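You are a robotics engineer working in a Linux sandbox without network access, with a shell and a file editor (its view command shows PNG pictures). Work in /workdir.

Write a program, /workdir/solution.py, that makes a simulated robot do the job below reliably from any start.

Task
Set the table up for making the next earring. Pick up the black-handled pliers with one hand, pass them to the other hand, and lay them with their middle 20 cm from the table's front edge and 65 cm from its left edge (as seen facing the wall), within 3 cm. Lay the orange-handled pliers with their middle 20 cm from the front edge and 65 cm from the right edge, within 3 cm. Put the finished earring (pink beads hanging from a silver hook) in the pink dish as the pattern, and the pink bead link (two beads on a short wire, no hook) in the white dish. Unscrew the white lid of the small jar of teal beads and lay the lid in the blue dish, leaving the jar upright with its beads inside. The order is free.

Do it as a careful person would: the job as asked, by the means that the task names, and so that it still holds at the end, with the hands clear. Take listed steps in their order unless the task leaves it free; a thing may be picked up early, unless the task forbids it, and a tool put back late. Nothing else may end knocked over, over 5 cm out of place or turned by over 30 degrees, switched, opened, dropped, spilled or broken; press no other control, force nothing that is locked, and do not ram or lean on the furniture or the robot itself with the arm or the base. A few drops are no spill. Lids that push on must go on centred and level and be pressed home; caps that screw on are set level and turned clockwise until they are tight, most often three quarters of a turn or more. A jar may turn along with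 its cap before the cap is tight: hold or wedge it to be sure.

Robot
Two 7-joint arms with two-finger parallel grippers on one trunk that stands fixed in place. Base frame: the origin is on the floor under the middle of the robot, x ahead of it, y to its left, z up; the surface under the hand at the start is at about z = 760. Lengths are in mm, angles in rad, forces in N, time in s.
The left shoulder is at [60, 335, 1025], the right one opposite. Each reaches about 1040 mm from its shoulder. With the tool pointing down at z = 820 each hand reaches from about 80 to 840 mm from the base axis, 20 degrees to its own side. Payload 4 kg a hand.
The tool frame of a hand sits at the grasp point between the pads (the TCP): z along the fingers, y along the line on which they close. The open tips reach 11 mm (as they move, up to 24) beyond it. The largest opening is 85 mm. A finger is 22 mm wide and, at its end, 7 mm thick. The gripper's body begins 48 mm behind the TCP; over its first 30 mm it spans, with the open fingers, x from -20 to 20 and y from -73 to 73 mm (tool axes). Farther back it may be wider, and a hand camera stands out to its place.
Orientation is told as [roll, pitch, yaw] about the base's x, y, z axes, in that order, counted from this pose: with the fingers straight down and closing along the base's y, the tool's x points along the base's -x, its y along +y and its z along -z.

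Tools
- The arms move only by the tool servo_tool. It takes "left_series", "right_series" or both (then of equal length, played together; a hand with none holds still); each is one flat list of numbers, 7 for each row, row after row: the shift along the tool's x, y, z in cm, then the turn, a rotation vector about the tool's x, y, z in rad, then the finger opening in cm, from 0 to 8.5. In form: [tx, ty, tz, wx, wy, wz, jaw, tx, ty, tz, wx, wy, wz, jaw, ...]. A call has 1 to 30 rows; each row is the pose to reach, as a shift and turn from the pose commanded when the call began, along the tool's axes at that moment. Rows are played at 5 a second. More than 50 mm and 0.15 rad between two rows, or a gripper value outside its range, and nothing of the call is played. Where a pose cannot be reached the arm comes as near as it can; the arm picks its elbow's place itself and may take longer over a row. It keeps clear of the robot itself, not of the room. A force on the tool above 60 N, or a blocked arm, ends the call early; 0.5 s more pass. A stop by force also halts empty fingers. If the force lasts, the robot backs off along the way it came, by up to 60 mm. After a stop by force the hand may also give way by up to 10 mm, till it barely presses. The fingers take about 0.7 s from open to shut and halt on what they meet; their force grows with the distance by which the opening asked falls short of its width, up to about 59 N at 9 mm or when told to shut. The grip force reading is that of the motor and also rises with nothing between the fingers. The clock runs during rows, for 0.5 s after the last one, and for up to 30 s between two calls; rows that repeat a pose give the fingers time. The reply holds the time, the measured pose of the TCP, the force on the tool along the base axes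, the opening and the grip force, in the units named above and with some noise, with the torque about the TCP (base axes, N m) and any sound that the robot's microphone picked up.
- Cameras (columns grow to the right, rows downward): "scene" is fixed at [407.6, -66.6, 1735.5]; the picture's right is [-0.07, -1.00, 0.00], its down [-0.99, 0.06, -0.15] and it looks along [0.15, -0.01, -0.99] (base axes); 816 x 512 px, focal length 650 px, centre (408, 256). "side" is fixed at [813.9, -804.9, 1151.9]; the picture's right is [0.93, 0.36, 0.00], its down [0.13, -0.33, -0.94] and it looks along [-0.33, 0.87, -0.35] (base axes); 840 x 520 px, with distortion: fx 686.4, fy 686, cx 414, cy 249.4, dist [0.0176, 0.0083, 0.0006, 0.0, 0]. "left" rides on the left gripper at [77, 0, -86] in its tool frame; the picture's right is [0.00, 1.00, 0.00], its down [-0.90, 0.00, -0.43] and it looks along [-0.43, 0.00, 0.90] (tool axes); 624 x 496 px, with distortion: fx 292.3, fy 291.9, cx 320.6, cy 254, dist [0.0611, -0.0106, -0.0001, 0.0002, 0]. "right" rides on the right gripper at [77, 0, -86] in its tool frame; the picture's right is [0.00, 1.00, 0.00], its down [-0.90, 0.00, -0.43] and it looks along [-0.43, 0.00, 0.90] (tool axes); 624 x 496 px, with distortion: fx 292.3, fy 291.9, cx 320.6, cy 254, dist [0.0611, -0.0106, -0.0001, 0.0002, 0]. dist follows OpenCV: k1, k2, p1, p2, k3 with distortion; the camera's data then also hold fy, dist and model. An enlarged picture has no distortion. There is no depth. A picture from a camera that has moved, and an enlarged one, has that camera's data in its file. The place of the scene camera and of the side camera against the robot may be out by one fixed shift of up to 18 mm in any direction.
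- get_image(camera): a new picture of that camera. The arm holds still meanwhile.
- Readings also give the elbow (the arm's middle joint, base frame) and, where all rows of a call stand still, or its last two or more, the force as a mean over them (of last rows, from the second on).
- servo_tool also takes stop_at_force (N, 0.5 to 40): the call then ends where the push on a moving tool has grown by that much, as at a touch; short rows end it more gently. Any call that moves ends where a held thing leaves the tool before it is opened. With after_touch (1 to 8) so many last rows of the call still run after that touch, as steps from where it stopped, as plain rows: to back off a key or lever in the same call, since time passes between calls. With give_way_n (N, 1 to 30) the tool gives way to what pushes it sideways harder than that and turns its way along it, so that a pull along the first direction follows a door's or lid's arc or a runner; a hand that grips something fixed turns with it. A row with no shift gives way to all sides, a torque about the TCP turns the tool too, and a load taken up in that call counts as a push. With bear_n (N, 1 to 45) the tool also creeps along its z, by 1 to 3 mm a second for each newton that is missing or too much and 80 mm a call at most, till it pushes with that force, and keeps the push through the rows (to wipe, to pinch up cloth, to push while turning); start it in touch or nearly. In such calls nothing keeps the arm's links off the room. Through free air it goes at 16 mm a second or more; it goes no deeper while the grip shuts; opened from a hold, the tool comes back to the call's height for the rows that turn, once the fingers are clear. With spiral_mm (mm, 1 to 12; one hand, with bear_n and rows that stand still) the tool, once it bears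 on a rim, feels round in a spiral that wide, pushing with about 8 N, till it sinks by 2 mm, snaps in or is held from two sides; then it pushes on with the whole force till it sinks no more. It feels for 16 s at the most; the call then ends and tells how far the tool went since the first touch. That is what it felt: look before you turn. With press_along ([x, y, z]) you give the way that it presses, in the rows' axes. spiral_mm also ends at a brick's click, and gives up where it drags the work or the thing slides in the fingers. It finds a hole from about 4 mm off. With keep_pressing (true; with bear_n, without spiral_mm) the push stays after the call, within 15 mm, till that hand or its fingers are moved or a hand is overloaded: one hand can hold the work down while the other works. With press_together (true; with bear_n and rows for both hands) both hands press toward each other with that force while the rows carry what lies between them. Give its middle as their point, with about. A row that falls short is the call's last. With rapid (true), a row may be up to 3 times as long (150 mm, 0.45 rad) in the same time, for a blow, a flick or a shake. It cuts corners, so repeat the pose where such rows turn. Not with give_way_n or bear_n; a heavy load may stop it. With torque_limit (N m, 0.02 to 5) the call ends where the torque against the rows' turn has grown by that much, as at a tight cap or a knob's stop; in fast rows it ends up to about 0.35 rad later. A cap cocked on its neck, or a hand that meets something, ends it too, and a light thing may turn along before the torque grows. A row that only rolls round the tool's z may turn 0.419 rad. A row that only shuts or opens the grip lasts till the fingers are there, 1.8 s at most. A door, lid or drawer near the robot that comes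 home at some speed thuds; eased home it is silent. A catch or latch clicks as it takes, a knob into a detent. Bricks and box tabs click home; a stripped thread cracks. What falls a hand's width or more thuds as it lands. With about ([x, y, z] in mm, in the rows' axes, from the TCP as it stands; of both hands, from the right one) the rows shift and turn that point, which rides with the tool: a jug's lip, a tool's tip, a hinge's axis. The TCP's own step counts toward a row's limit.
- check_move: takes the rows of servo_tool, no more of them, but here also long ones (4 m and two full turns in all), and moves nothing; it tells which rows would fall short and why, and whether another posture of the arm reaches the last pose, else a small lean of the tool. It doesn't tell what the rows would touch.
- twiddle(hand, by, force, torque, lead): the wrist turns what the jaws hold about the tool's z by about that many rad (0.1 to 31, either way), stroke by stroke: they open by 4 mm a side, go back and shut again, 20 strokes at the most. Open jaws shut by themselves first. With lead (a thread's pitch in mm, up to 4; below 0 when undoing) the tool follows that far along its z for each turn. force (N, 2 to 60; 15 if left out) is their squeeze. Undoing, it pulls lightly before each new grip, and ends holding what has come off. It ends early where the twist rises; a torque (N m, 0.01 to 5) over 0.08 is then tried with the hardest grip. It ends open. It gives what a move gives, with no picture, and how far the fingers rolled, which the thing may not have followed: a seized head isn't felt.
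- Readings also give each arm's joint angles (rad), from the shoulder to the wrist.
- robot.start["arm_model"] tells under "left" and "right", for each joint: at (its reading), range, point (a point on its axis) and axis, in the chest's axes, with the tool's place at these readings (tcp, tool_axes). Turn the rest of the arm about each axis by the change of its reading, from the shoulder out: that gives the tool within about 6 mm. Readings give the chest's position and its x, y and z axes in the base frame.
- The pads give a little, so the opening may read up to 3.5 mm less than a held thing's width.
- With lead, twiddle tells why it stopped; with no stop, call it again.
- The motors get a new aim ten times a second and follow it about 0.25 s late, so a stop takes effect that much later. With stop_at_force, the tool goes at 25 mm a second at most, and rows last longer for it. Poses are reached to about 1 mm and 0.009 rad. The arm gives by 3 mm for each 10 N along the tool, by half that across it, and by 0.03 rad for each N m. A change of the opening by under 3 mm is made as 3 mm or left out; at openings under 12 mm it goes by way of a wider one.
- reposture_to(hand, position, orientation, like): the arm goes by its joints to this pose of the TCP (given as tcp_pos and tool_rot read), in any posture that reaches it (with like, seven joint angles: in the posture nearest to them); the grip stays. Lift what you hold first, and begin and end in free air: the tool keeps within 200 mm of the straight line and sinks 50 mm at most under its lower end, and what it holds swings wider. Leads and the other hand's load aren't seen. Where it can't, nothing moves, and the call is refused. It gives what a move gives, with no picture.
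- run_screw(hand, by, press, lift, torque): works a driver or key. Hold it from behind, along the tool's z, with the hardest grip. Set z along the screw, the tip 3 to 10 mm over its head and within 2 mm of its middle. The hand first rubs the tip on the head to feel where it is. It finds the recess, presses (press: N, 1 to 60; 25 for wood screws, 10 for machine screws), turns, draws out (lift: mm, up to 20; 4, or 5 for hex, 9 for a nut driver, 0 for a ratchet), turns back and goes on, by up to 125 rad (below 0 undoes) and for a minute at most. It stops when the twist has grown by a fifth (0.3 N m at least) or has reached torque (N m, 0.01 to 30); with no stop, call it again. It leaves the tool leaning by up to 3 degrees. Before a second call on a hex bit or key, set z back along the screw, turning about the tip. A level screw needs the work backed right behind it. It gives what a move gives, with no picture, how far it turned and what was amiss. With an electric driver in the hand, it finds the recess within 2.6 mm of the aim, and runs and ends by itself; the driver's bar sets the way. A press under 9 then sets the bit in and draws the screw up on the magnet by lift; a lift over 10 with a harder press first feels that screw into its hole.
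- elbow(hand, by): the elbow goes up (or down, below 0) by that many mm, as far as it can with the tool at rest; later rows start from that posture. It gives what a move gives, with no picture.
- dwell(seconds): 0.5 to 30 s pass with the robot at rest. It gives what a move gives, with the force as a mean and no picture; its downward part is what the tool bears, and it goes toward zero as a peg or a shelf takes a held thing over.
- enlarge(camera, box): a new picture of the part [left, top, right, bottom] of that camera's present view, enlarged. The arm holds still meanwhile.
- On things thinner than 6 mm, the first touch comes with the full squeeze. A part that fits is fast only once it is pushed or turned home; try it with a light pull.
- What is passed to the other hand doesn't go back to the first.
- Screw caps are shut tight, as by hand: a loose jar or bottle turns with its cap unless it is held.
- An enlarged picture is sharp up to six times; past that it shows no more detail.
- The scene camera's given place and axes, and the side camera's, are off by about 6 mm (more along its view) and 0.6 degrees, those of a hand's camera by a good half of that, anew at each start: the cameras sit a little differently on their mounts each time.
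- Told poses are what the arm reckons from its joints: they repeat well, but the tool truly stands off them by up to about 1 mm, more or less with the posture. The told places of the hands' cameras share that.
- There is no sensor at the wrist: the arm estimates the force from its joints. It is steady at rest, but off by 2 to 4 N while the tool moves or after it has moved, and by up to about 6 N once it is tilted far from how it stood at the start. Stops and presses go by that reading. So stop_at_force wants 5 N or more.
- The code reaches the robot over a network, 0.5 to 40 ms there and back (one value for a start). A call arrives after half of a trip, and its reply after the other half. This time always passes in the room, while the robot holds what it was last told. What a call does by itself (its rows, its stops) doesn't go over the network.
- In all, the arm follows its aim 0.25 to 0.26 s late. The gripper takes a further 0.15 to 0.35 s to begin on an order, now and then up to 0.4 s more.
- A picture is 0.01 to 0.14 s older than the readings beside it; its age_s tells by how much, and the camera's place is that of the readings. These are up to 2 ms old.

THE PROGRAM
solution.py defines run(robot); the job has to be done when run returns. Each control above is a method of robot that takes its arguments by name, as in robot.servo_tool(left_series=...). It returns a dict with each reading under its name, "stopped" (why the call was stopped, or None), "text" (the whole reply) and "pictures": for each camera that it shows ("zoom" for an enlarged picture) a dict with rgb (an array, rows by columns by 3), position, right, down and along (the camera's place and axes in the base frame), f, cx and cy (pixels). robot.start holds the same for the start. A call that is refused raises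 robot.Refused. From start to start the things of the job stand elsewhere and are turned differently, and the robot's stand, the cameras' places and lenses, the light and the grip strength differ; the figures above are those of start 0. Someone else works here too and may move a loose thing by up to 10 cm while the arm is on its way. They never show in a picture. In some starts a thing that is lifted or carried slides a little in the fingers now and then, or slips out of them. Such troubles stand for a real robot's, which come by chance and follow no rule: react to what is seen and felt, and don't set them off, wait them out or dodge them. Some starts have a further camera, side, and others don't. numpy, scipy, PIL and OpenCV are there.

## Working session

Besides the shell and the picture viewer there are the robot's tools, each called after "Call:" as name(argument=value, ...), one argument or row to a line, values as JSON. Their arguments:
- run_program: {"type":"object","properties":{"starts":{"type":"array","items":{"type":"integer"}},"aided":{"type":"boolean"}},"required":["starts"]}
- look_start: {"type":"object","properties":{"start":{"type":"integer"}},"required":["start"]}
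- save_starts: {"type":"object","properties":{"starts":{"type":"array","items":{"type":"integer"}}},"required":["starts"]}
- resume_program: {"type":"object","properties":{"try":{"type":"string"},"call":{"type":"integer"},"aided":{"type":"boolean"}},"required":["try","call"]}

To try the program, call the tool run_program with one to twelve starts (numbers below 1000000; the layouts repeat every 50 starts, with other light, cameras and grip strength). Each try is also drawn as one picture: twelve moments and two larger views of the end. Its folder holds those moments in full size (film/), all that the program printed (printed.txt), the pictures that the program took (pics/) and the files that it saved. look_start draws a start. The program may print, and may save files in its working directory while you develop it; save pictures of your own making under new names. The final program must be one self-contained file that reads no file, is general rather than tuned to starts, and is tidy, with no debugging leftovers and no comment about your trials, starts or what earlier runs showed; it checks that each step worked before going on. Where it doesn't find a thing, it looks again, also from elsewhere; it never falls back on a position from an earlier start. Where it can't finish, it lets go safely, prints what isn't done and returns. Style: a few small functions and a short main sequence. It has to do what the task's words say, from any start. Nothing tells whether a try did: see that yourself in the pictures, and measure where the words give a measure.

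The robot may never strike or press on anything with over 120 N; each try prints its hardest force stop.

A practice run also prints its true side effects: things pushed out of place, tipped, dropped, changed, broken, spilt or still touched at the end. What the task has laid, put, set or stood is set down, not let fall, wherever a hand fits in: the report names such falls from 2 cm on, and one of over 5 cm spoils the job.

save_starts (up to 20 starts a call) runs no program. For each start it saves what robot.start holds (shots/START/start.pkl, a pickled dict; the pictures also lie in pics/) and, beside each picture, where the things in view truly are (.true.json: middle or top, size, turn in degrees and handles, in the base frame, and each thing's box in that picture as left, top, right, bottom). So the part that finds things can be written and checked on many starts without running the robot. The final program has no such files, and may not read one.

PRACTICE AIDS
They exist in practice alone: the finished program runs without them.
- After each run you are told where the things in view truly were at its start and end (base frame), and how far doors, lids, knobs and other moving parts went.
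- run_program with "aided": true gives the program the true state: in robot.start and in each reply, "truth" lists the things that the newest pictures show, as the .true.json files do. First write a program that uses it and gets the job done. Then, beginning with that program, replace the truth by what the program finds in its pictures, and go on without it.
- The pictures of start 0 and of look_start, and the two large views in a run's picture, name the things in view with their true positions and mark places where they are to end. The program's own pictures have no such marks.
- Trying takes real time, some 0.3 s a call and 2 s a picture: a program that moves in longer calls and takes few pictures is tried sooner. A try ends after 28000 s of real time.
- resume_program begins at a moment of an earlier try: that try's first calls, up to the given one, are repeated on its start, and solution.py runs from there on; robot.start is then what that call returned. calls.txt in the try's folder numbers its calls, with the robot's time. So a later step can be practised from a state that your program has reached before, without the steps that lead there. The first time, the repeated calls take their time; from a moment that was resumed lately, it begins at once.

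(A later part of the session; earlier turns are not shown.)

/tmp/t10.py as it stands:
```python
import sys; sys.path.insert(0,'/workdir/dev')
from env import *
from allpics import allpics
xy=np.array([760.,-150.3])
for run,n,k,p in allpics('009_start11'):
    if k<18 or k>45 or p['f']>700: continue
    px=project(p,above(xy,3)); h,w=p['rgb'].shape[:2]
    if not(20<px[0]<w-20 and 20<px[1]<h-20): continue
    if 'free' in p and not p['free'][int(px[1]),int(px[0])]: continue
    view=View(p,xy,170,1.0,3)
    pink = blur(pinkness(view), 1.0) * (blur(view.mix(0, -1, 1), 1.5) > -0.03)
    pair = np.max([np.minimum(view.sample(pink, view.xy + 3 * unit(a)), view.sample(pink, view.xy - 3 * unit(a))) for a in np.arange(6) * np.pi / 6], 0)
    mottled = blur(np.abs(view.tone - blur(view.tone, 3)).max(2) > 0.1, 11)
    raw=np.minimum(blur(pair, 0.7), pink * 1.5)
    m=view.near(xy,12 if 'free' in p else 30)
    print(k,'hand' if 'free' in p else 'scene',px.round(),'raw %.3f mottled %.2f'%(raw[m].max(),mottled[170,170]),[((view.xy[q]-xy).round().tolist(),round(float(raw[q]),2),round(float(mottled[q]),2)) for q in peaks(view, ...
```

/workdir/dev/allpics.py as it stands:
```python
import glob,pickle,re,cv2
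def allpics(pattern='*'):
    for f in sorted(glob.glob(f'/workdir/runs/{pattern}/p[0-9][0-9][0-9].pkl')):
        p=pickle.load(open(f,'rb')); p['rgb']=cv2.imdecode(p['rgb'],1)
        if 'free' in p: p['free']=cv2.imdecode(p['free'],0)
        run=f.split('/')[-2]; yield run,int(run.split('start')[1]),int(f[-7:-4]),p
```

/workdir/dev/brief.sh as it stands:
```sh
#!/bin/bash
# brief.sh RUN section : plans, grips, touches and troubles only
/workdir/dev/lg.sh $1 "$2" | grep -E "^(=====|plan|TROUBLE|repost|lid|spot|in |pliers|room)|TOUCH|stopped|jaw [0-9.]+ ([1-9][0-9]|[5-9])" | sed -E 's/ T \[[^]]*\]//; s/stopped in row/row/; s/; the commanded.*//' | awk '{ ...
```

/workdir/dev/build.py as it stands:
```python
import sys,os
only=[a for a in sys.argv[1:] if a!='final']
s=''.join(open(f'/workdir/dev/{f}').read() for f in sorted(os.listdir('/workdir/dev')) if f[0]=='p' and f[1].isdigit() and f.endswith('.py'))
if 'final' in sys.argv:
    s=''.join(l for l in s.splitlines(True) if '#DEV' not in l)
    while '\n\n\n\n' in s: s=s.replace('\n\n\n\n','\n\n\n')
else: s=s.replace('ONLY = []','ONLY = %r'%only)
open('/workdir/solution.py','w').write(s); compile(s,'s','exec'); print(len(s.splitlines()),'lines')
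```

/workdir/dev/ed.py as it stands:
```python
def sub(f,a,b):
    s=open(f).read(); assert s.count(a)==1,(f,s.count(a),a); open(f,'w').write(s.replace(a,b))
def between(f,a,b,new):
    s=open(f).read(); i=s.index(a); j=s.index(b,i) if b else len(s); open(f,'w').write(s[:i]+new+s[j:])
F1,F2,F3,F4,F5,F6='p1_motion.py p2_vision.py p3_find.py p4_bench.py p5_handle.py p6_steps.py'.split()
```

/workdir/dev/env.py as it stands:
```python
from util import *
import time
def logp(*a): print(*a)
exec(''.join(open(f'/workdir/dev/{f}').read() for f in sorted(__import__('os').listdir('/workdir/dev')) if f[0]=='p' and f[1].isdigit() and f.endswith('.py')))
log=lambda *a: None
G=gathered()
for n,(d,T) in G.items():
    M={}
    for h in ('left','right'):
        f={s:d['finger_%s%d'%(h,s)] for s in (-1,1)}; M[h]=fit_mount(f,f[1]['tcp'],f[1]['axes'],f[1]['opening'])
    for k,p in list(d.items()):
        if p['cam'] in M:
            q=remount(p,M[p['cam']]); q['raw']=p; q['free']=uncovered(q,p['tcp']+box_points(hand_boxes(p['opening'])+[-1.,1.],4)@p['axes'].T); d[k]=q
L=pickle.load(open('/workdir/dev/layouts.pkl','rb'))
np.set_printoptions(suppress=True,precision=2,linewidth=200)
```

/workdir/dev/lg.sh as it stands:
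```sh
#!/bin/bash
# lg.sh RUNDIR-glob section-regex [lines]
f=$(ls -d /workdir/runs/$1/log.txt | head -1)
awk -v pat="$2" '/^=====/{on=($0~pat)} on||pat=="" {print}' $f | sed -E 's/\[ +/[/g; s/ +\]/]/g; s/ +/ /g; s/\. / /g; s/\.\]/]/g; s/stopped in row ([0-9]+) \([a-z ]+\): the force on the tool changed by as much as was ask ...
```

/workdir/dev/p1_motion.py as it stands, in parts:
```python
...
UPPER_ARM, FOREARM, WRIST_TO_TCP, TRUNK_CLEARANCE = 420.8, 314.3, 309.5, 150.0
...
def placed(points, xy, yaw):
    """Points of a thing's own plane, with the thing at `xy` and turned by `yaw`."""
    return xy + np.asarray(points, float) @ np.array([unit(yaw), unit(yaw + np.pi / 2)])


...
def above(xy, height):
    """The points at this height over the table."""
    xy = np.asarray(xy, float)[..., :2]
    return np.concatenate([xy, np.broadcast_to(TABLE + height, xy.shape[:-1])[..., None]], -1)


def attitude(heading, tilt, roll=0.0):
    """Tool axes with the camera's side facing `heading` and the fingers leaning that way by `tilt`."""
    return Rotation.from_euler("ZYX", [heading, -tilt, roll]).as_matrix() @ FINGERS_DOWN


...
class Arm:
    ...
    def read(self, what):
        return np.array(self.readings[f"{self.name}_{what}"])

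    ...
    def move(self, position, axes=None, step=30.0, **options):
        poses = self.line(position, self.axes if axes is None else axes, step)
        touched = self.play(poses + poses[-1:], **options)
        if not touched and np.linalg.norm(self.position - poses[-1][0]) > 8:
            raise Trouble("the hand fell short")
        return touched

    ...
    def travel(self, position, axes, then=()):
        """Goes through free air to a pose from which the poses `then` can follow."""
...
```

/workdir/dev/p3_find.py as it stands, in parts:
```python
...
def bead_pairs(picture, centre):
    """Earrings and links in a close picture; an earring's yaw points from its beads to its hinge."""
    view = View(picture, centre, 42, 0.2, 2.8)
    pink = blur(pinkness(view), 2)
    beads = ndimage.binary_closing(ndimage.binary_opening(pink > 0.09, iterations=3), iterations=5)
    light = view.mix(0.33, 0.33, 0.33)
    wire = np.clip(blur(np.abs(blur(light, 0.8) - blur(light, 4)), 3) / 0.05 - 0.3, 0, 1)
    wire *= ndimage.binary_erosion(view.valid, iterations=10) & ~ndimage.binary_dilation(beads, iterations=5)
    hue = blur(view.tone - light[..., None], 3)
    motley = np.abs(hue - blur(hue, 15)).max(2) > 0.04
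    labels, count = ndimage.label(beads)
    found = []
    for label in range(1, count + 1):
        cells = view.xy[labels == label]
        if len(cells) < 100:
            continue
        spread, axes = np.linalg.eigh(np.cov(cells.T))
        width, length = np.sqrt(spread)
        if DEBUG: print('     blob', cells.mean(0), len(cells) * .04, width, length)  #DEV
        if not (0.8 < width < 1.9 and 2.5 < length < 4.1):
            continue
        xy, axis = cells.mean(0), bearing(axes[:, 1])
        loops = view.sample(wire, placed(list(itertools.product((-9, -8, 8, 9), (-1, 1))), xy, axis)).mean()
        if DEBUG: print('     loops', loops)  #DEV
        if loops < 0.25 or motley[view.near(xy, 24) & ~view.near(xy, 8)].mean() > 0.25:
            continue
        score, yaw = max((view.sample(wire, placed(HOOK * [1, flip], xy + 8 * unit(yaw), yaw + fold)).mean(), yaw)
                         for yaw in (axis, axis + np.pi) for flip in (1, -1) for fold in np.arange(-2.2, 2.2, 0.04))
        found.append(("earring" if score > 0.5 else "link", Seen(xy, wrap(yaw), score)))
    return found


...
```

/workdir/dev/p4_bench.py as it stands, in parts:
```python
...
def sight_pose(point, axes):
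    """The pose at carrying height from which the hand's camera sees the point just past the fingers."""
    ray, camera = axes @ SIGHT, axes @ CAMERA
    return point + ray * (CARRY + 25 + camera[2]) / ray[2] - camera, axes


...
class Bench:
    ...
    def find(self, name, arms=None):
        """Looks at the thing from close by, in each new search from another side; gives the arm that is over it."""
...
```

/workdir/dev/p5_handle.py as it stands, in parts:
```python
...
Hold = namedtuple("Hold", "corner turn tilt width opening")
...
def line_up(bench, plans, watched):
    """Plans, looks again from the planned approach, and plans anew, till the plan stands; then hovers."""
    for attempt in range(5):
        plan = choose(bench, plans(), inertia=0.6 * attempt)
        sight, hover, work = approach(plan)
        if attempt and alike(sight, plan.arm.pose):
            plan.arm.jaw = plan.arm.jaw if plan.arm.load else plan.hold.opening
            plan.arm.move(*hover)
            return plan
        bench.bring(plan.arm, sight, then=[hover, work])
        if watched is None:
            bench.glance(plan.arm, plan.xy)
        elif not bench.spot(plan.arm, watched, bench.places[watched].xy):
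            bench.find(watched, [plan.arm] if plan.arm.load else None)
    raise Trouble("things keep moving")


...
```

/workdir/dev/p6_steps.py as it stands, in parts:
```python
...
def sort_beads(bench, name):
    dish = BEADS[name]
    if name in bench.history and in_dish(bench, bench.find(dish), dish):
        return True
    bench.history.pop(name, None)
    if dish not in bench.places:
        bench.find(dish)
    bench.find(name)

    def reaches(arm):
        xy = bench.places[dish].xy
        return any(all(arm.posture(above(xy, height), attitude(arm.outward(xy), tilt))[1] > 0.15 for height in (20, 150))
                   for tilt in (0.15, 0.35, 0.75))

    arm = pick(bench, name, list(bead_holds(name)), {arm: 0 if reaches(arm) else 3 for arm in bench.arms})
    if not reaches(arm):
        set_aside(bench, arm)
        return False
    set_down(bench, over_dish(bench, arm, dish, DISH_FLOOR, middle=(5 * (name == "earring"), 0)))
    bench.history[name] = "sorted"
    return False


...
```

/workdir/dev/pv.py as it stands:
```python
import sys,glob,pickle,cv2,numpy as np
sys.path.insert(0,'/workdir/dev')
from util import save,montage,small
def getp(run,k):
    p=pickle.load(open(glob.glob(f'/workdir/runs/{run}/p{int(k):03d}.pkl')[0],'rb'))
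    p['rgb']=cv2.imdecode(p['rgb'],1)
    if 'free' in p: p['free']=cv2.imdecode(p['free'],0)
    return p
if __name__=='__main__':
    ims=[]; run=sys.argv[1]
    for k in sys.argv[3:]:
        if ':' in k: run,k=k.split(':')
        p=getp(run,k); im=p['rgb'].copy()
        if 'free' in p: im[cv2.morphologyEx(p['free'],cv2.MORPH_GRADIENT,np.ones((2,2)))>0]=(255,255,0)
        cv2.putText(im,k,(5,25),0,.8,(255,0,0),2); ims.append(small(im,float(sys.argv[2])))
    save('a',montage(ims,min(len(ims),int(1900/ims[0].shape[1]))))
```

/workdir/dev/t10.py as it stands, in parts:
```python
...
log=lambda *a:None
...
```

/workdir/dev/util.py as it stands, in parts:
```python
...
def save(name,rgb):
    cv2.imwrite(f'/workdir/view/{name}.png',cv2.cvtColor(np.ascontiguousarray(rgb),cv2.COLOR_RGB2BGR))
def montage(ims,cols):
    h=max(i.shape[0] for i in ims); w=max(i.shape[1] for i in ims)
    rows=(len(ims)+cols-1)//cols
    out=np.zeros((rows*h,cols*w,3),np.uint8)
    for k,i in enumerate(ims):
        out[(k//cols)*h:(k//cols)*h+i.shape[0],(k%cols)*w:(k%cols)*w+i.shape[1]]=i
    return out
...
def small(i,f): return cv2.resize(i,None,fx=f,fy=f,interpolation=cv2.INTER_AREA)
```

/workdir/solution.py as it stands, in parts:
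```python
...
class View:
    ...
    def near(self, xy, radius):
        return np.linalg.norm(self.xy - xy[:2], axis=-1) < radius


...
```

```bash
cd /workdir/runs; grep -h "^in dish" 01[456]_*/log.txt | sed -E 's/\[[-0-9., ]+\], //g' | sed -E 's/[0-9]\.[0-9]+//g' | sort | uniq -c;  grep -B1 "^in dish \[\]" 01[456]_*/log.txt | grep pic;  cd ../dev;  W=200 ./lg.sh 016_start27 "earring" | grep -E "^(=====|plan|spot|in dish|TROUBLE|pic)" | tr '\n' ' ' | cut -c1-1800; echo; W=200 ./lg.sh 016_start30 "earring" | grep -E "^(=====|plan|spot|in dish|TROUBLE|pic)" | tr '\n' ' ' | cut -c1-2500
```

```text
     66 in dish [('earring', )]
     68 in dish [('link', )]
      4 in dish []
014_start7/log.txt-pic 18
016_start20/log.txt-pic 51
016_start27/log.txt-pic 18
016_start30/log.txt-pic 49
===== put the earring in the pink dish pic 10 pic 11 pic 12 spot earring [([650.4, -5.8], -25, 0.99)] plan 1.45 right [-5.4 -0.6 0] [0.25 0.35 5.7 16.5] [650.4 -5.8] -25 pic 13 pic 14 spot earring [([649.7, -6.4], -25, 0.99)] plan 1.42 right [-5.4 -0.6 0] [0.25 0.35 5.7 16.5] [649.7 -6.4] -25 plan 0.48 right [-5.4 -0.6 0] [0.25 0.35 5.7 16.5] [524 -238.5] 30 pic 15 spot pink dish [([525.7, -243.2], 0, 0.67)] plan 0.31 right [-5.4 -0.6 0] [0.25 0.35 5.7 16.5] [521.4 -245.7] 30 pic 16 spot pink dish [([525.8, -243.2], 0, 0.67)] pic 17 pic 18 in dish [] pic 19 spot earring [] pic 20 pic 21 pic 22 pic 23 spot earring [] pic 24 spot earring [] pic 25 pic 26 spot earring [([512.5, -253.8], 36, 0.83)] plan 4.03 right [-20 0 0] [0 0 5.7 14] [512.5 -253.8] 36 pic 27 pic 28 spot earring [([511.6, -254.1], 33, 0.87)] plan 4.16 right [-7.5 0 0] [0 0.15 5.7 14] [511.6 -254.1] 33 plan 0.23 right [-7.5 0 0] [0 0.15 5.7 14] [521.1 -242.9] 0 pic 29 spot pink dish [([523.8, -248.1], 0, 0.64)] plan 0.22 right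 [-7.5 0 0] [0 0.15 5.7 14] [518.8 -248.1] 0 pic 30 spot pink dish [([523.9, -247.2], 0, 0.65)] pic 31 pic 32 in dish [('earring', [-5.7, -1.9], 0.95)] ===== put the earring in the pink dish pic 60 spot pink dish [([524.0, -247.1], 0, 0.66)] pic 61 pic 62 in dish [('earring', [-6.0, -1.9], 0.94)] 

===== put the earring in the pink dish pic 10 pic 11 pic 12 spot earring [([791.9, 144.4], 137, 0.98)] plan 1.01 left [0.5 -0 0] [3.14 0.25 5.7 14] [791.9 144.4] 137 pic 13 pic 14 spot earring [([791.6, 144.8], 136, 0.98)] plan 1.11 left [-0.6 0.6 0] [3.39 0.35 5.7 16.5] [791.6 144.8] 136 plan 0.86 left [-0.6 0.6 0] [3.39 0.55 5.7 16.5] [728.3 -177.8] 105 pic 15 spot pink dish [([708.8, -159.6], 0, 0.61)] plan 0.79 left [-0.6 0.6 0] [3.39 0.55 5.7 16.5] [710.1 -164.5] 105 pic 16 spot pink dish [([709.4, -159.9], 0, 0.61)] pic 17 pic 18 in dish [('earring', [-0.8, -5.0], 0.93)] ===== put the earring in the pink dish pic 47 spot pink dish [([709.9, -161.6], 0, 0.62)] pic 48 pic 49 in dish [] pic 50 pic 51 spot earring [([710.1, -165.0], 112, 0.96)] plan 2.06 right [-7.5 0 0] [0 0.15 5.7 14] [710.1 -165] 112 pic 52 pic 53 spot earring [([709.7, -164.7], 112, 0.96)] plan 2.01 right [-7.5 0 0] [0 0.15 5.7 14] [709.7 -164.7] 112 plan 0.24 right [-7.5 0 0] [0 0.15 5.7 14] [706.5 -164.1] 30 pic 54 spot pink dish [([710.5, -161.1], 0, 0.61)] plan 0.21 right [-7.5 0 0] [0 0.15 5.7 14] [705.7 -162.4] 15 TROUBLE the hand fell short plan 0.15 right [-7.5 0 0] [0 0.15 5.7 14.7] [527.1 81.5] 60 pic 55 plan 0.01 right [-7.5 0 0] [0 0.15 5.7 14.7] [524.2 77.8] 45 TROUBLE the hand fell short plan 0.03 right [-7.5 0 0] [0 0.15 5.7 14.7] [524.2 103.2] 45 pic 56 plan 0.01 right [-7.5 0 0] [0 0.15 5.7 14.7] [524.2 103.2] 45 pic 57 pic 58 spot earring [([522.0, 105.2], 42, 0.99)] plan 1.67 left [0.7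 3.4 0] [3.89 0 5.7 21.5] [522 105.2] 42 pic 59 pic 60 spot earring [([521.7, 105.7], 40, 0.97)] plan 1.64 left [0.7 3.4 0] [3.89 0 5.7 21.5] [521.7 105.7] 40 plan 2.87 left [0.7 3.4 0] [3.89 0.55 5.7 21.5] [710.5 -166.1] 90 pic 61 spot pink dish [([709.0, -159.5], 0, 0.62)] plan 2.87 left [0.7 3.4 0] [3.89 0.55 5.7 21.5] [709 -164.5] 90 pic 62 spot pink dish [([705.3, -160.9], 0, 0.6)] pic 63 pic 64 in dish [('earring', [-1.2, -4.8], 0.95)] 
```

```bash
cd /workdir/dev; cat > t12.py <<'E'
exec(open('t10.py').read().split('def stats')[0])
DEBUG=True
ims=[]
for run,k,xy in (('016_start20',51,(555.7,-223.7)),('016_start27',18,(525.8,-243.2)),('016_start30',49,(709.9,-161.6))):
    p=getp(run,k); print(run); print(bead_pairs(p,np.array(xy))); ims.append(small(p['rgb'],0.7))
save('a',montage(ims,3))
E
python t12.py;  W=200 ./lg.sh 016_start20 "earring" | grep -E "^(=====|plan|spot|in dish|TROUBLE|pic)" | tr '\n' ' ' | cut -c600-2500
```

```text
016_start20
     blob [ 551.61 -240.21] 29.240000000000002 1.077036066703115 2.8845654279414585
     loops 0.9257425
[('earring', Seen(xy=array([ 551.61, -240.21]), yaw=np.float64(1.383464184920733), score=np.float32(0.91681886)))]
016_start27
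     blob [ 512.32 -253.91] 27.84 1.062527491400452 2.996385446827839
     loops 0.88942933
[('earring', Seen(xy=array([ 512.32, -253.91]), yaw=np.float64(0.6148459543108147), score=np.float32(0.79674536)))]
016_start30
     blob [ 710.1  -165.01] 35.76 1.1301786683433 3.293809103766179
     loops 1.0
[('earring', Seen(xy=array([ 710.1 , -165.01]), yaw=np.float64(1.9634841897311661), score=np.float32(0.9915995)))]
, 0, 0.66)] pic 20 pic 21 in dish [('earring', [-4.4, -16.7], 0.89)] ===== put the earring in the pink dish pic 49 spot pink dish [([556.1, -224.0], 0, 0.64)] pic 50 pic 51 in dish [] pic 52 pic 53 spot earring [([551.5, -240.1], 79, 0.91)] plan 4.16 right [-20 0 0] [0 0 5.7 14] [551.5 -240.1] 79 pic 54 pic 55 spot earring [([550.0, -241.2], 81, 0.98)] plan 4.27 right [-7.5 0 0] [0 0.15 5.7 14] [550 -241.2] 81 plan 0.22 right [-7.5 0 0] [0 0.15 5.7 14] [551.1 -226.5] 30 pic 56 spot pink dish [([553.1, -227.1], 0, 0.62)] plan 0.19 right [-7.5 0 0] [0 0.15 5.7 14] [548.7 -229.6] 30 pic 57 spot pink dish [([553.6, -227.3], 0, 0.65)] pic 58 pic 59 in dish [('earring', [-13.8, -7.0], 0.96)] 
```

View /workdir/view/a.png

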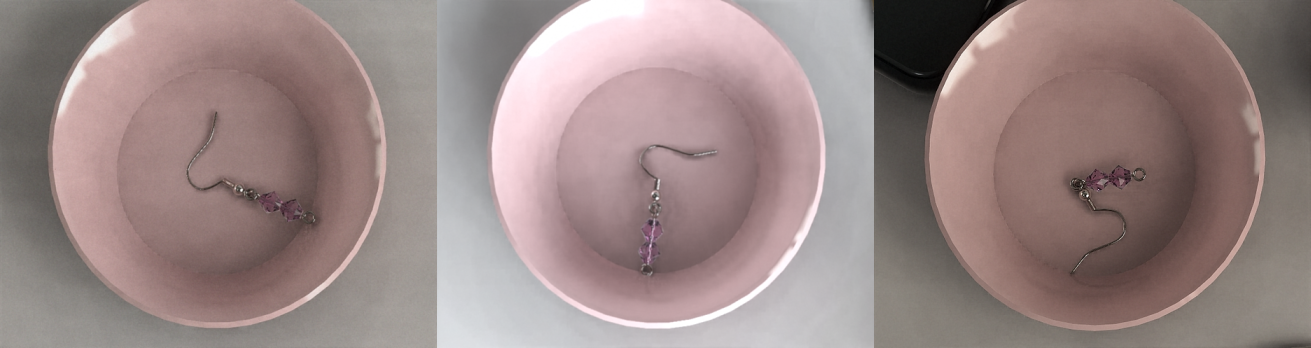

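```bash
cd /workdir/dev; cat > t12.py <<'E'
exec(open('t10.py').read().split('def stats')[0])
src=open('p3_find.py').read().replace("if DEBUG: print('     loops', loops)","OUT.append((round(float(loops),2),round(float(motley[view.near(xy, 24) & ~view.near(xy, 8)].mean()),2)))").replace("if DEBUG: print('     blob', cells.mean(0), len(cells) * .04, width, length)","OUT.append((round(float(width),2),round(float(length),2)))")
exec(src)
rng=np.random.default_rng(0)
for run,k,xy in (('016_start20',51,(555.7,-223.7)),('016_start27',18,(525.8,-243.2)),('016_start30',49,(709.9,-161.6))):
    p=getp(run,k); print(run)
    for t in range(5):
        OUT=[]; r=bead_pairs(p,np.array(xy)+rng.uniform(-.1,.1,2)*(t>0)); print(OUT,len(r))
E
python t12.py; grep -n -A1 "^pic 51" ../runs/016_start20/log.txt;  grep -n "def in_dish" -A8 ../runs/016_start20/solution.py; ls ../runs/016_start27/pics | grep zoom | head -20
```

```text
016_start20
[(1.08, 2.88), (0.93, 0.0)] 1
[(1.07, 2.87), (0.94, 0.0)] 1
[(1.07, 2.87), (0.92, 0.0)] 1
[(1.08, 2.9), (0.92, 0.0)] 1
[(1.06, 2.9), (0.92, 0.0)] 1
016_start27
[(1.06, 3.0), (0.89, 0.0)] 1
[(0.9, 1.07), (1.06, 1.2)] 0
[(0.91, 1.06), (1.03, 1.2)] 0
[(0.91, 1.08), (1.06, 1.19)] 0
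[(1.08, 3.0), (0.88, 0.0)] 1
016_start30
[(1.13, 3.29), (1.0, 0.0)] 1
[(1.15, 3.3), (1.0, 0.0)] 1
[(1.13, 3.29), (1.0, 0.0)] 1
[(1.15, 3.31), (1.0, 0.0)] 1
[(1.15, 3.3), (1.0, 0.0)] 1
295:pic 51
296-in dish []
1067:def in_dish(bench, arm, dish):
1068-    """Whether two pink beads lie in the dish under this arm's camera."""
1069-    xy = bench.places[dish].xy
1070-    pairs = bead_pairs(bench.close_up(arm, bench.picture(arm), above(xy, DISH_FLOOR), 90), xy)
1071-    log('in dish', [(n, (s.xy - xy).round(1).tolist(), round(float(s.score), 2)) for n, s in pairs])  #DEV
1072-    return any(np.linalg.norm(seen.xy - xy) < 30 for _, seen in pairs)
1073-
1074-
1075-def sort_beads(bench, name):
016_zoom.json
016_zoom.png
017_zoom.json
017_zoom.png
024_zoom.json
024_zoom.png
025_zoom.json
025_zoom.png
035_zoom.json
035_zoom.png
040_zoom.json
040_zoom.png
065_zoom.json
065_zoom.png
076_zoom.json
076_zoom.png
077_zoom.json
077_zoom.png
088_zoom.json
088_zoom.png
```

```bash
cd /workdir/dev; cp p3_find.py /tmp/p3_old.py; python - <<'E'
from ed import *
sub(F3,'''    labels, count = ndimage.label(beads)
''','''    labels, count = ndimage.label(ndimage.binary_dilation(beads, iterations=7))
''')
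sub(F3,"cells = view.xy[labels == label]","cells = view.xy[beads & (labels == label)]")
E
cat > t13.py <<'E'
exec(open('t10.py').read().split('def stats')[0])
from multiprocessing import Pool
new=bead_pairs
exec(open('/tmp/p3_old.py').read()); old=bead_pairs
jobs=[]
for r in sorted(glob.glob('/workdir/runs/01[456]_*')):
    run=os.path.basename(r); lines=open(r+'/log.txt').read().splitlines()
    for i,l in enumerate(lines):
        if l.startswith('in dish'):
            xy=np.array([float(x) for x in re.findall(r'-?\d+\.\d*',lines[i-3])[:2]]); jobs.append((run,lines[i-1].split()[1],xy,'dish'))
        m=re.match(r'spot (earring|link) \[\(',l)
        if m:
            xy=np.array([float(x) for x in re.findall(r'-?\d+\.\d*',l)[:2]]); jobs.append((run,lines[i-1].split()[1],xy,m[1]))
def work(j):
    run,k,xy,kind=j; p=getp(run,k); rng=np.random.default_rng(1); o=[];n=[]
    for t in range(4):
        c=xy+rng.uniform(-1,1,2)
        o.append(''.join(a[0] for a,_ in old(p,c))); n.append(''.join(a[0] for a,_ in new(p,c)))
    return run,k,kind,o,n
if __name__=='__main__':
    print(len(jobs), os.cpu_count())
    with Pool(8) as P: R=P.map(work,jobs)
    for run,k,kind,o,n in R:
        if o!=n or len(set(n))>1 or len(n[0])!=1: print(run,k,kind,o,n)
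E
time OMP_NUM_THREADS=1 python t13.py
```

```text
303 2
014_start7 18 dish ['', '', '', ''] ['', '', '', '']
015_start8 13 earring ['el', 'el', 'el', 'el'] ['el', 'el', 'el', 'el']
016_start20 21 dish ['', 'e', 'e', ''] ['e', 'e', 'e', 'e']
016_start22 13 earring ['el', 'el', 'el', 'el'] ['el', 'el', 'el', 'el']
016_start22 15 earring ['el', 'el', 'el', 'el'] ['el', 'el', 'el', 'el']
016_start27 18 dish ['', '', '', ''] ['e', 'e', 'e', 'e']
016_start30 49 dish ['e', 'e', '', 'e'] ['e', 'e', 'e', 'e']
real	2m19.654s
user	3m55.276s
sys	0m38.453s
```

```bash
cd /workdir/dev; python - <<'E'
from ed import *
sub(F5,"            plan.arm.move(*hover)\n","            plan.arm.travel(*hover, then=[work])\n")
sub(F6,'''    bench.find(name)

    def reaches(arm):''','''    bench.find(name)
    if np.linalg.norm(bench.places[name].xy - bench.places[dish].xy) < 30:
        bench.history[name] = "sorted"
        return True

    def reaches(arm):''')
E
python build.py; for r in 25 32 33 34; do echo == $r; C=150 ./brief.sh 016_start$r "." | grep -B5 TROUBLE; done
```

```text
1361 lines
== 25
 162.3 right [484.7 6.1 870.4] [-0.6 0 0.1] [81 43 -0] F [1.7 0.6 1.6] jaw 9.5 34.1 [1.66 -0.85 -0.81] 
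in hand [2.8 0.2] -2.9 0.9083465787719383
 173.2 left [563.1 44.5 868.3] [0.3 -0.4 0] [-59 37 0] F [-1.1 1.2 -1.3] jaw 11.2 37.9 [-0.72 0.18 1.44] 
plan 0.30 left [-39.9 -33.9 -3] [3.74 0.65 10 19] [477.3 132.7] -165
 185.6 left [562.6 44.3 960.5] [-0.5 -0.1 0.5] [-59 37 0] F [-0.4 0.5 -2.3] jaw 11.2 38.2 [-0.62 0.46 1.22] 
TROUBLE a pose is out of reach
--
spot black pliers [([557.9, 70.7], 74, 0.96)]
plan 0.63 left [-54.6 41.8 -0] [2.9 0.3 10 26] [557.9 70.7] 74
 228.9 left [501 26.3 785.8] [-0.3 -0.1 5.5] [-119 17 -0] F [-0.9 1.7 0.7] jaw 26.0 0.0 [0.08 0.8 1.56] TOUCH 17 
 231.8 left [501 25.9 786.6] [0 0 0] [-119 17 -0] F [-0.2 0.5 0] jaw 10.1 30.3 [0.08 0.81 1.56] 
 233.0 left [501.3 27 871.9] [0.3 1.1 0.3] [-119 17 -0] F [0.5 1.3 -0.6] jaw 0.0 22.1 [0.05 0.99 1.53] row 4 (left hand): the held thing left the tool
TROUBLE row 4 (left hand): the held thing left the tool
== 32
spot earring [([735.6, 81.6], 116, 1.0)]
plan 2.59 right [-1.9 1 0] [3.89 0.55 5.7 21.5] [735.6 81.6] 116
spot earring [([735.9, 82.8], 118, 1.0)]
plan 2.43 right [-1.5 1.4 0] [3.89 0.45 5.7 21.5] [735.9 82.8] 118
 49.8 right [734.8 81.3 786.6] [-0.1 0.3 5.9] [-19 26 -0] F [-0.8 0.6 2.3] jaw 21.1 0.1 [1.09 1.26 -1.3] TOUCH 17 
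TROUBLE the fingers closed on nothing
== 33
spot orange pliers [([701.3, 77.2], 86, 0.9)]
plan 0.73 left [-53.7 -23.9 -0] [3.38 0.3 10 26] [701.3 77.2] 86
 114.0 left [722.1 18.4 786.1] [0.4 -0.2 5.8] [-80 17 -0] F [-0.2 0.9 1.7] jaw 25.9 0.1 [0.53 1.14 0.87] TOUCH 17 
 116.4 left [722.1 18.3 787.1] [0 0 1.1] [-80 17 0] F [-0.2 0.8 0.2] jaw 11.5 45.9 [0.53 1.14 0.87] 
 117.9 left [722.2 18.4 872.1] [0.1 0.1 0] [-80 17 0] F [-2.1 -0.1 -0.7] jaw 2.6 0.1 [0.48 1.3 0.88] row 4 (left hand): the held thing left the tool; 
TROUBLE row 4 (left hand): the held thing left the tool
== 34
spot earring [([640.7, -138.3], 75, 0.99)]
plan 1.21 right [-19.5 -4.2 0] [0.25 0 5.7 16.5] [640.7 -138.3] 75
spot earring [([640.9, -138.1], 74, 1.0)]
plan 1.07 right [-19.5 -4.2 0] [0.25 0 5.7 16.5] [640.9 -138.1] 74
 44.0 right [639.8 -147.9 784.3] [-0 -0.9 5.8] [88 -0 -0] F [0.2 -0.1 1.9] jaw 16.9 0.4 [1.1 1.33 0.62] TOUCH 16 
TROUBLE the fingers closed on nothing
--
plan 2.19 right [0.7 3.4 0] [3.89 0 5.7 21.5] [712.2 -86.6] -120
spot earring [([712.4, -86.6], -119, 1.0)]
plan 2.15 right [0.7 3.4 0] [3.89 0 5.7 21.5] [712.4 -86.6] -119
 70.1 right [712.7 -78.9 784] [0.3 -0.8 5.6] [104 -0 0] F [-1.1 0.6 1.2] jaw 21.6 0.1 [1.14 1.51 1.14] TOUCH 17 
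 72.8 right [712.7 -78.7 784.2] [-0.1 0.1 0.2] [104 -0 0] F [-0.5 0.5 0.3] jaw 2.2 0.0 [1.14 1.51 1.14] row 3 (right hand): the held thing left the to
TROUBLE row 3 (right hand): the held thing left the tool
```

```bash
cd /workdir/dev; cat > t14.py <<'E'
import glob,os,re,collections
rows=[]
for r in sorted(glob.glob('/workdir/runs/01[456]_*')):
    L=open(r+'/log.txt').read().splitlines(); sec='';plan=''
    for i,l in enumerate(L):
        if l.startswith('====='): sec=l[6:30]
        if l.startswith('plan'): plan=l
        if 'TROUBLE' in l and 'left the tool' in l:
            print(os.path.basename(r),sec,re.sub(r' +',' ',plan)[5:70],'|',*[re.sub(r' +',' ',re.sub(r'\].*jaw','] jaw',x))[:52] for x in L[i-2:i]])
E
python t14.py
```

```text
014_start24 lay the orange pliers 0.50 right [-57.8 25.1 -0. ] [-0.36 0.3 10. 26. ] [726.9 3.4] 86 |  136.3 right [699.8 -50.2 787.3] jaw 11.2 53.7 [0.88  137.5 right [698.7 -49.2 871.8] jaw 2.0 0.2 [0.8 1.
014_start7 pass and lay the black p 0.72 left [-54.6 41.8 -0. ] [ 2.9 0.3 10. 26. ] [405.8 239.8] -68 |  1286.2 left [423.4 309.6 786.8] jaw 9.9 51.7 [-1.95  1287.3 left [423.1 310.1 866.1] jaw 2.9 0.0 [-2.11 
015_start13 pass and lay the black p 0.34 right [-65.5 44.3 -0. ] [-0.17 0.75 10. 26. ] [810.4 69.7] 2 |  202.4 right [724. 80.6 785.3] jaw 9.7 59.0 [ 1.3 0.  203.7 right [724.6 80. 869.5] jaw 1.7 0.0 [ 1.13 0.
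015_start6 pass and lay the black p 0.35 right [-65.5 44.3 -0. ] [-0.17 0.75 10. 26. ] [811.7 119.3]  |  167.6 right [725.6 129.8 786.1] jaw 9.6 32.2 [ 1.29  168.7 right [724.9 129.3 871.3] jaw 3.2 0.1 [ 1.15 
015_start7 put the earring in the p 1.08 left [-4.2 -0.6 0. ] [ 0.5 0.55 5.7 19. ] [ 710.3 -108.2] -1 | plan 1.08 left [-4.2 -0.6 0. ] [ 0.5 0.55 5.7 19. ]   49.1 left [761. 123.3 872.5] jaw 2.3 0.1 [0.58 0.71
016_start25 pass and lay the black p 0.63 left [-54.6 41.8 -0. ] [ 2.9 0.3 10. 26. ] [557.9 70.7] 74 |  231.8 left [501. 25.9 786.6] jaw 10.1 30.3 [0.08 0.  233.0 left [501.3 27. 871.9] jaw 0.0 22.1 [0.05 0.9
016_start33 lay the orange pliers 0.73 left [-53.7 -23.9 -0. ] [ 3.38 0.3 10. 26. ] [701.3 77.2] 86 |  116.4 left [722.1 18.3 787.1] jaw 11.5 45.9 [0.53 1  117.9 left [722.2 18.4 872.1] jaw 2.6 0.1 [0.48 1.3
016_start34 put the earring in the p 2.15 right [0.7 3.4 0. ] [ 3.89 0. 5.7 21.5 ] [712.4 -86.6] -119 |  71.0 right [712.8 -78.8 784. ] jaw 21.6 0.1 [1.14 1  72.8 right [712.7 -78.7 784.2] jaw 2.2 0.0 [1.14 1.
```

```bash
cd /workdir/dev; cat > t15.py <<'E'
exec(open('t10.py').read().split('def stats')[0])
rows=[]
for r in sorted(glob.glob('/workdir/runs/01[456]_*')):
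    L=open(r+'/log.txt').read().splitlines()
    for i,l in enumerate(L):
        if l.startswith('plan'):
            arm=l.split()[2]; v=[float(x) for x in re.findall(r'-?\d+\.?\d*',l)]
            hold=Hold(tuple(v[1:4]),*v[4:8]); xy=np.array(v[8:10]); yaw=np.radians(v[10])
            side=1 if arm=='left' else -1
            ax=attitude(yaw+hold.turn,min(hold.tilt,.75)); s=sight_pose(above(placed(hold.corner[:2],xy,yaw),0),ax)
            w=s[0]-WRIST_TO_TCP*s[1][:,2]
            j=i+1; meet=False
            while j<len(L) and not L[j].startswith(('plan','pic','====')): meet|='meet the other' in L[j]; j+=1
            if side*w[1]<40 or meet: rows.append((round(side*w[1]),round(w[0]),meet,arm,os.path.basename(r),v[0]))
for x in sorted(rows): print(*x)
E
python t15.py | awk '{print}' | head -70
```

```text
-262 306 False left 016_start34 0.76
-261 308 False left 016_start34 0.88
-234 322 False right 016_start27 0.82
-233 321 False right 016_start27 0.96
-215 397 False left 015_start12 0.45
-214 303 False right 014_start1 0.38
-214 390 False left 015_start12 0.67
-214 400 False left 014_start14 0.73
-213 303 False right 014_start1 0.2
-199 418 False left 014_start14 0.86
-183 349 False left 015_start3 0.58
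-180 208 False left 016_start30 0.89
-180 208 False left 016_start30 1.17
-177 483 False right 016_start32 2.59
-175 270 False left 016_start34 1.1
-174 273 False left 016_start34 0.91
-169 438 False left 014_start17 0.7
-160 432 False left 015_start13 0.71
-156 519 False right 016_start32 2.43
-153 366 False left 015_start3 0.75
-153 392 False left 014_start0 0.88
-147 451 False left 014_start17 0.83
-142 403 False left 016_start31 0.9
-139 293 False right 014_start17 0.21
-139 293 False right 014_start17 0.3
-137 352 False left 016_start32 0.63
-137 439 False left 016_start30 0.91
-135 453 False left 015_start9 0.43
-134 370 False left 016_start32 0.48
-134 451 False left 015_start13 0.9
-133 358 False left 015_start8 0.99
-133 412 False left 016_start31 0.69
-132 323 False left 015_start8 0.86
-132 344 False left 014_start7 0.9
-130 346 False left 014_start7 0.68
-128 385 False left 014_start0 0.72
-126 423 False left 016_start30 0.78
-120 223 False left 016_start29 0.76
-120 224 False left 016_start29 0.96
-120 451 False left 015_start9 0.6
-119 315 False left 014_start0 0.84
-114 362 False left 015_start7 0.86
-102 485 False left 015_start18 0.42
-98 510 False left 015_start6 0.74
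-97 510 False left 015_start4 0.67
-92 307 False left 016_start20 1.05
-91 579 False right 016_start28 2.03
-90 386 False left 015_start7 0.78
-90 572 False right 016_start28 1.83
-88 517 False left 016_start22 0.59
-88 517 False left 016_start22 0.62
-87 181 False right 016_start33 0.84
-85 180 False right 016_start33 0.73
-85 536 False left 015_start6 0.89
-84 472 False left 015_start15 0.88
-83 506 False left 014_start16 0.77
-82 470 False left 014_start24 0.68
-82 531 False left 015_start18 0.62
-80 471 False left 014_start24 0.89
-80 477 False left 015_start15 1.09
-79 529 False left 014_start23 0.81
-78 528 False left 014_start23 0.75
-76 179 False left 015_start12 0.86
-76 527 False left 015_start4 0.89
-75 179 False left 015_start12 0.94
-71 479 False left 015_start21 0.59
-71 525 False left 014_start16 0.48
-70 544 False left 015_start4 1.03
-70 544 False left 015_start4 1.06
-69 323 False left 016_start20 0.85
```

```bash
cd /workdir/dev && python build.py && wc -l /workdir/solution.py && ls /workdir /workdir/dev
```

```text
1361 lines
1361 /workdir/solution.py
/workdir:
dev
pics
runs
shots
solution.py
start0
view

/workdir/dev:
allpics.py
base.py
brief.sh
build.py
crop.py
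e1.py
e2.py
ed.py
env.py
exp1.py
gather.py
kin_test.py
last_good.py
lay.py
layouts.pkl
lg.sh
p1_motion.py
p2_vision.py
p3_find.py
p4_bench.py
p5_handle.py
p6_steps.py
pv.py
t1.py
t10.py
t11.py
t12.py
t13.py
t14.py
t15.py
t2.py
t3.py
t4.py
t5.py
t6.py
t7.py
t8.py
t9.py
util.py
```

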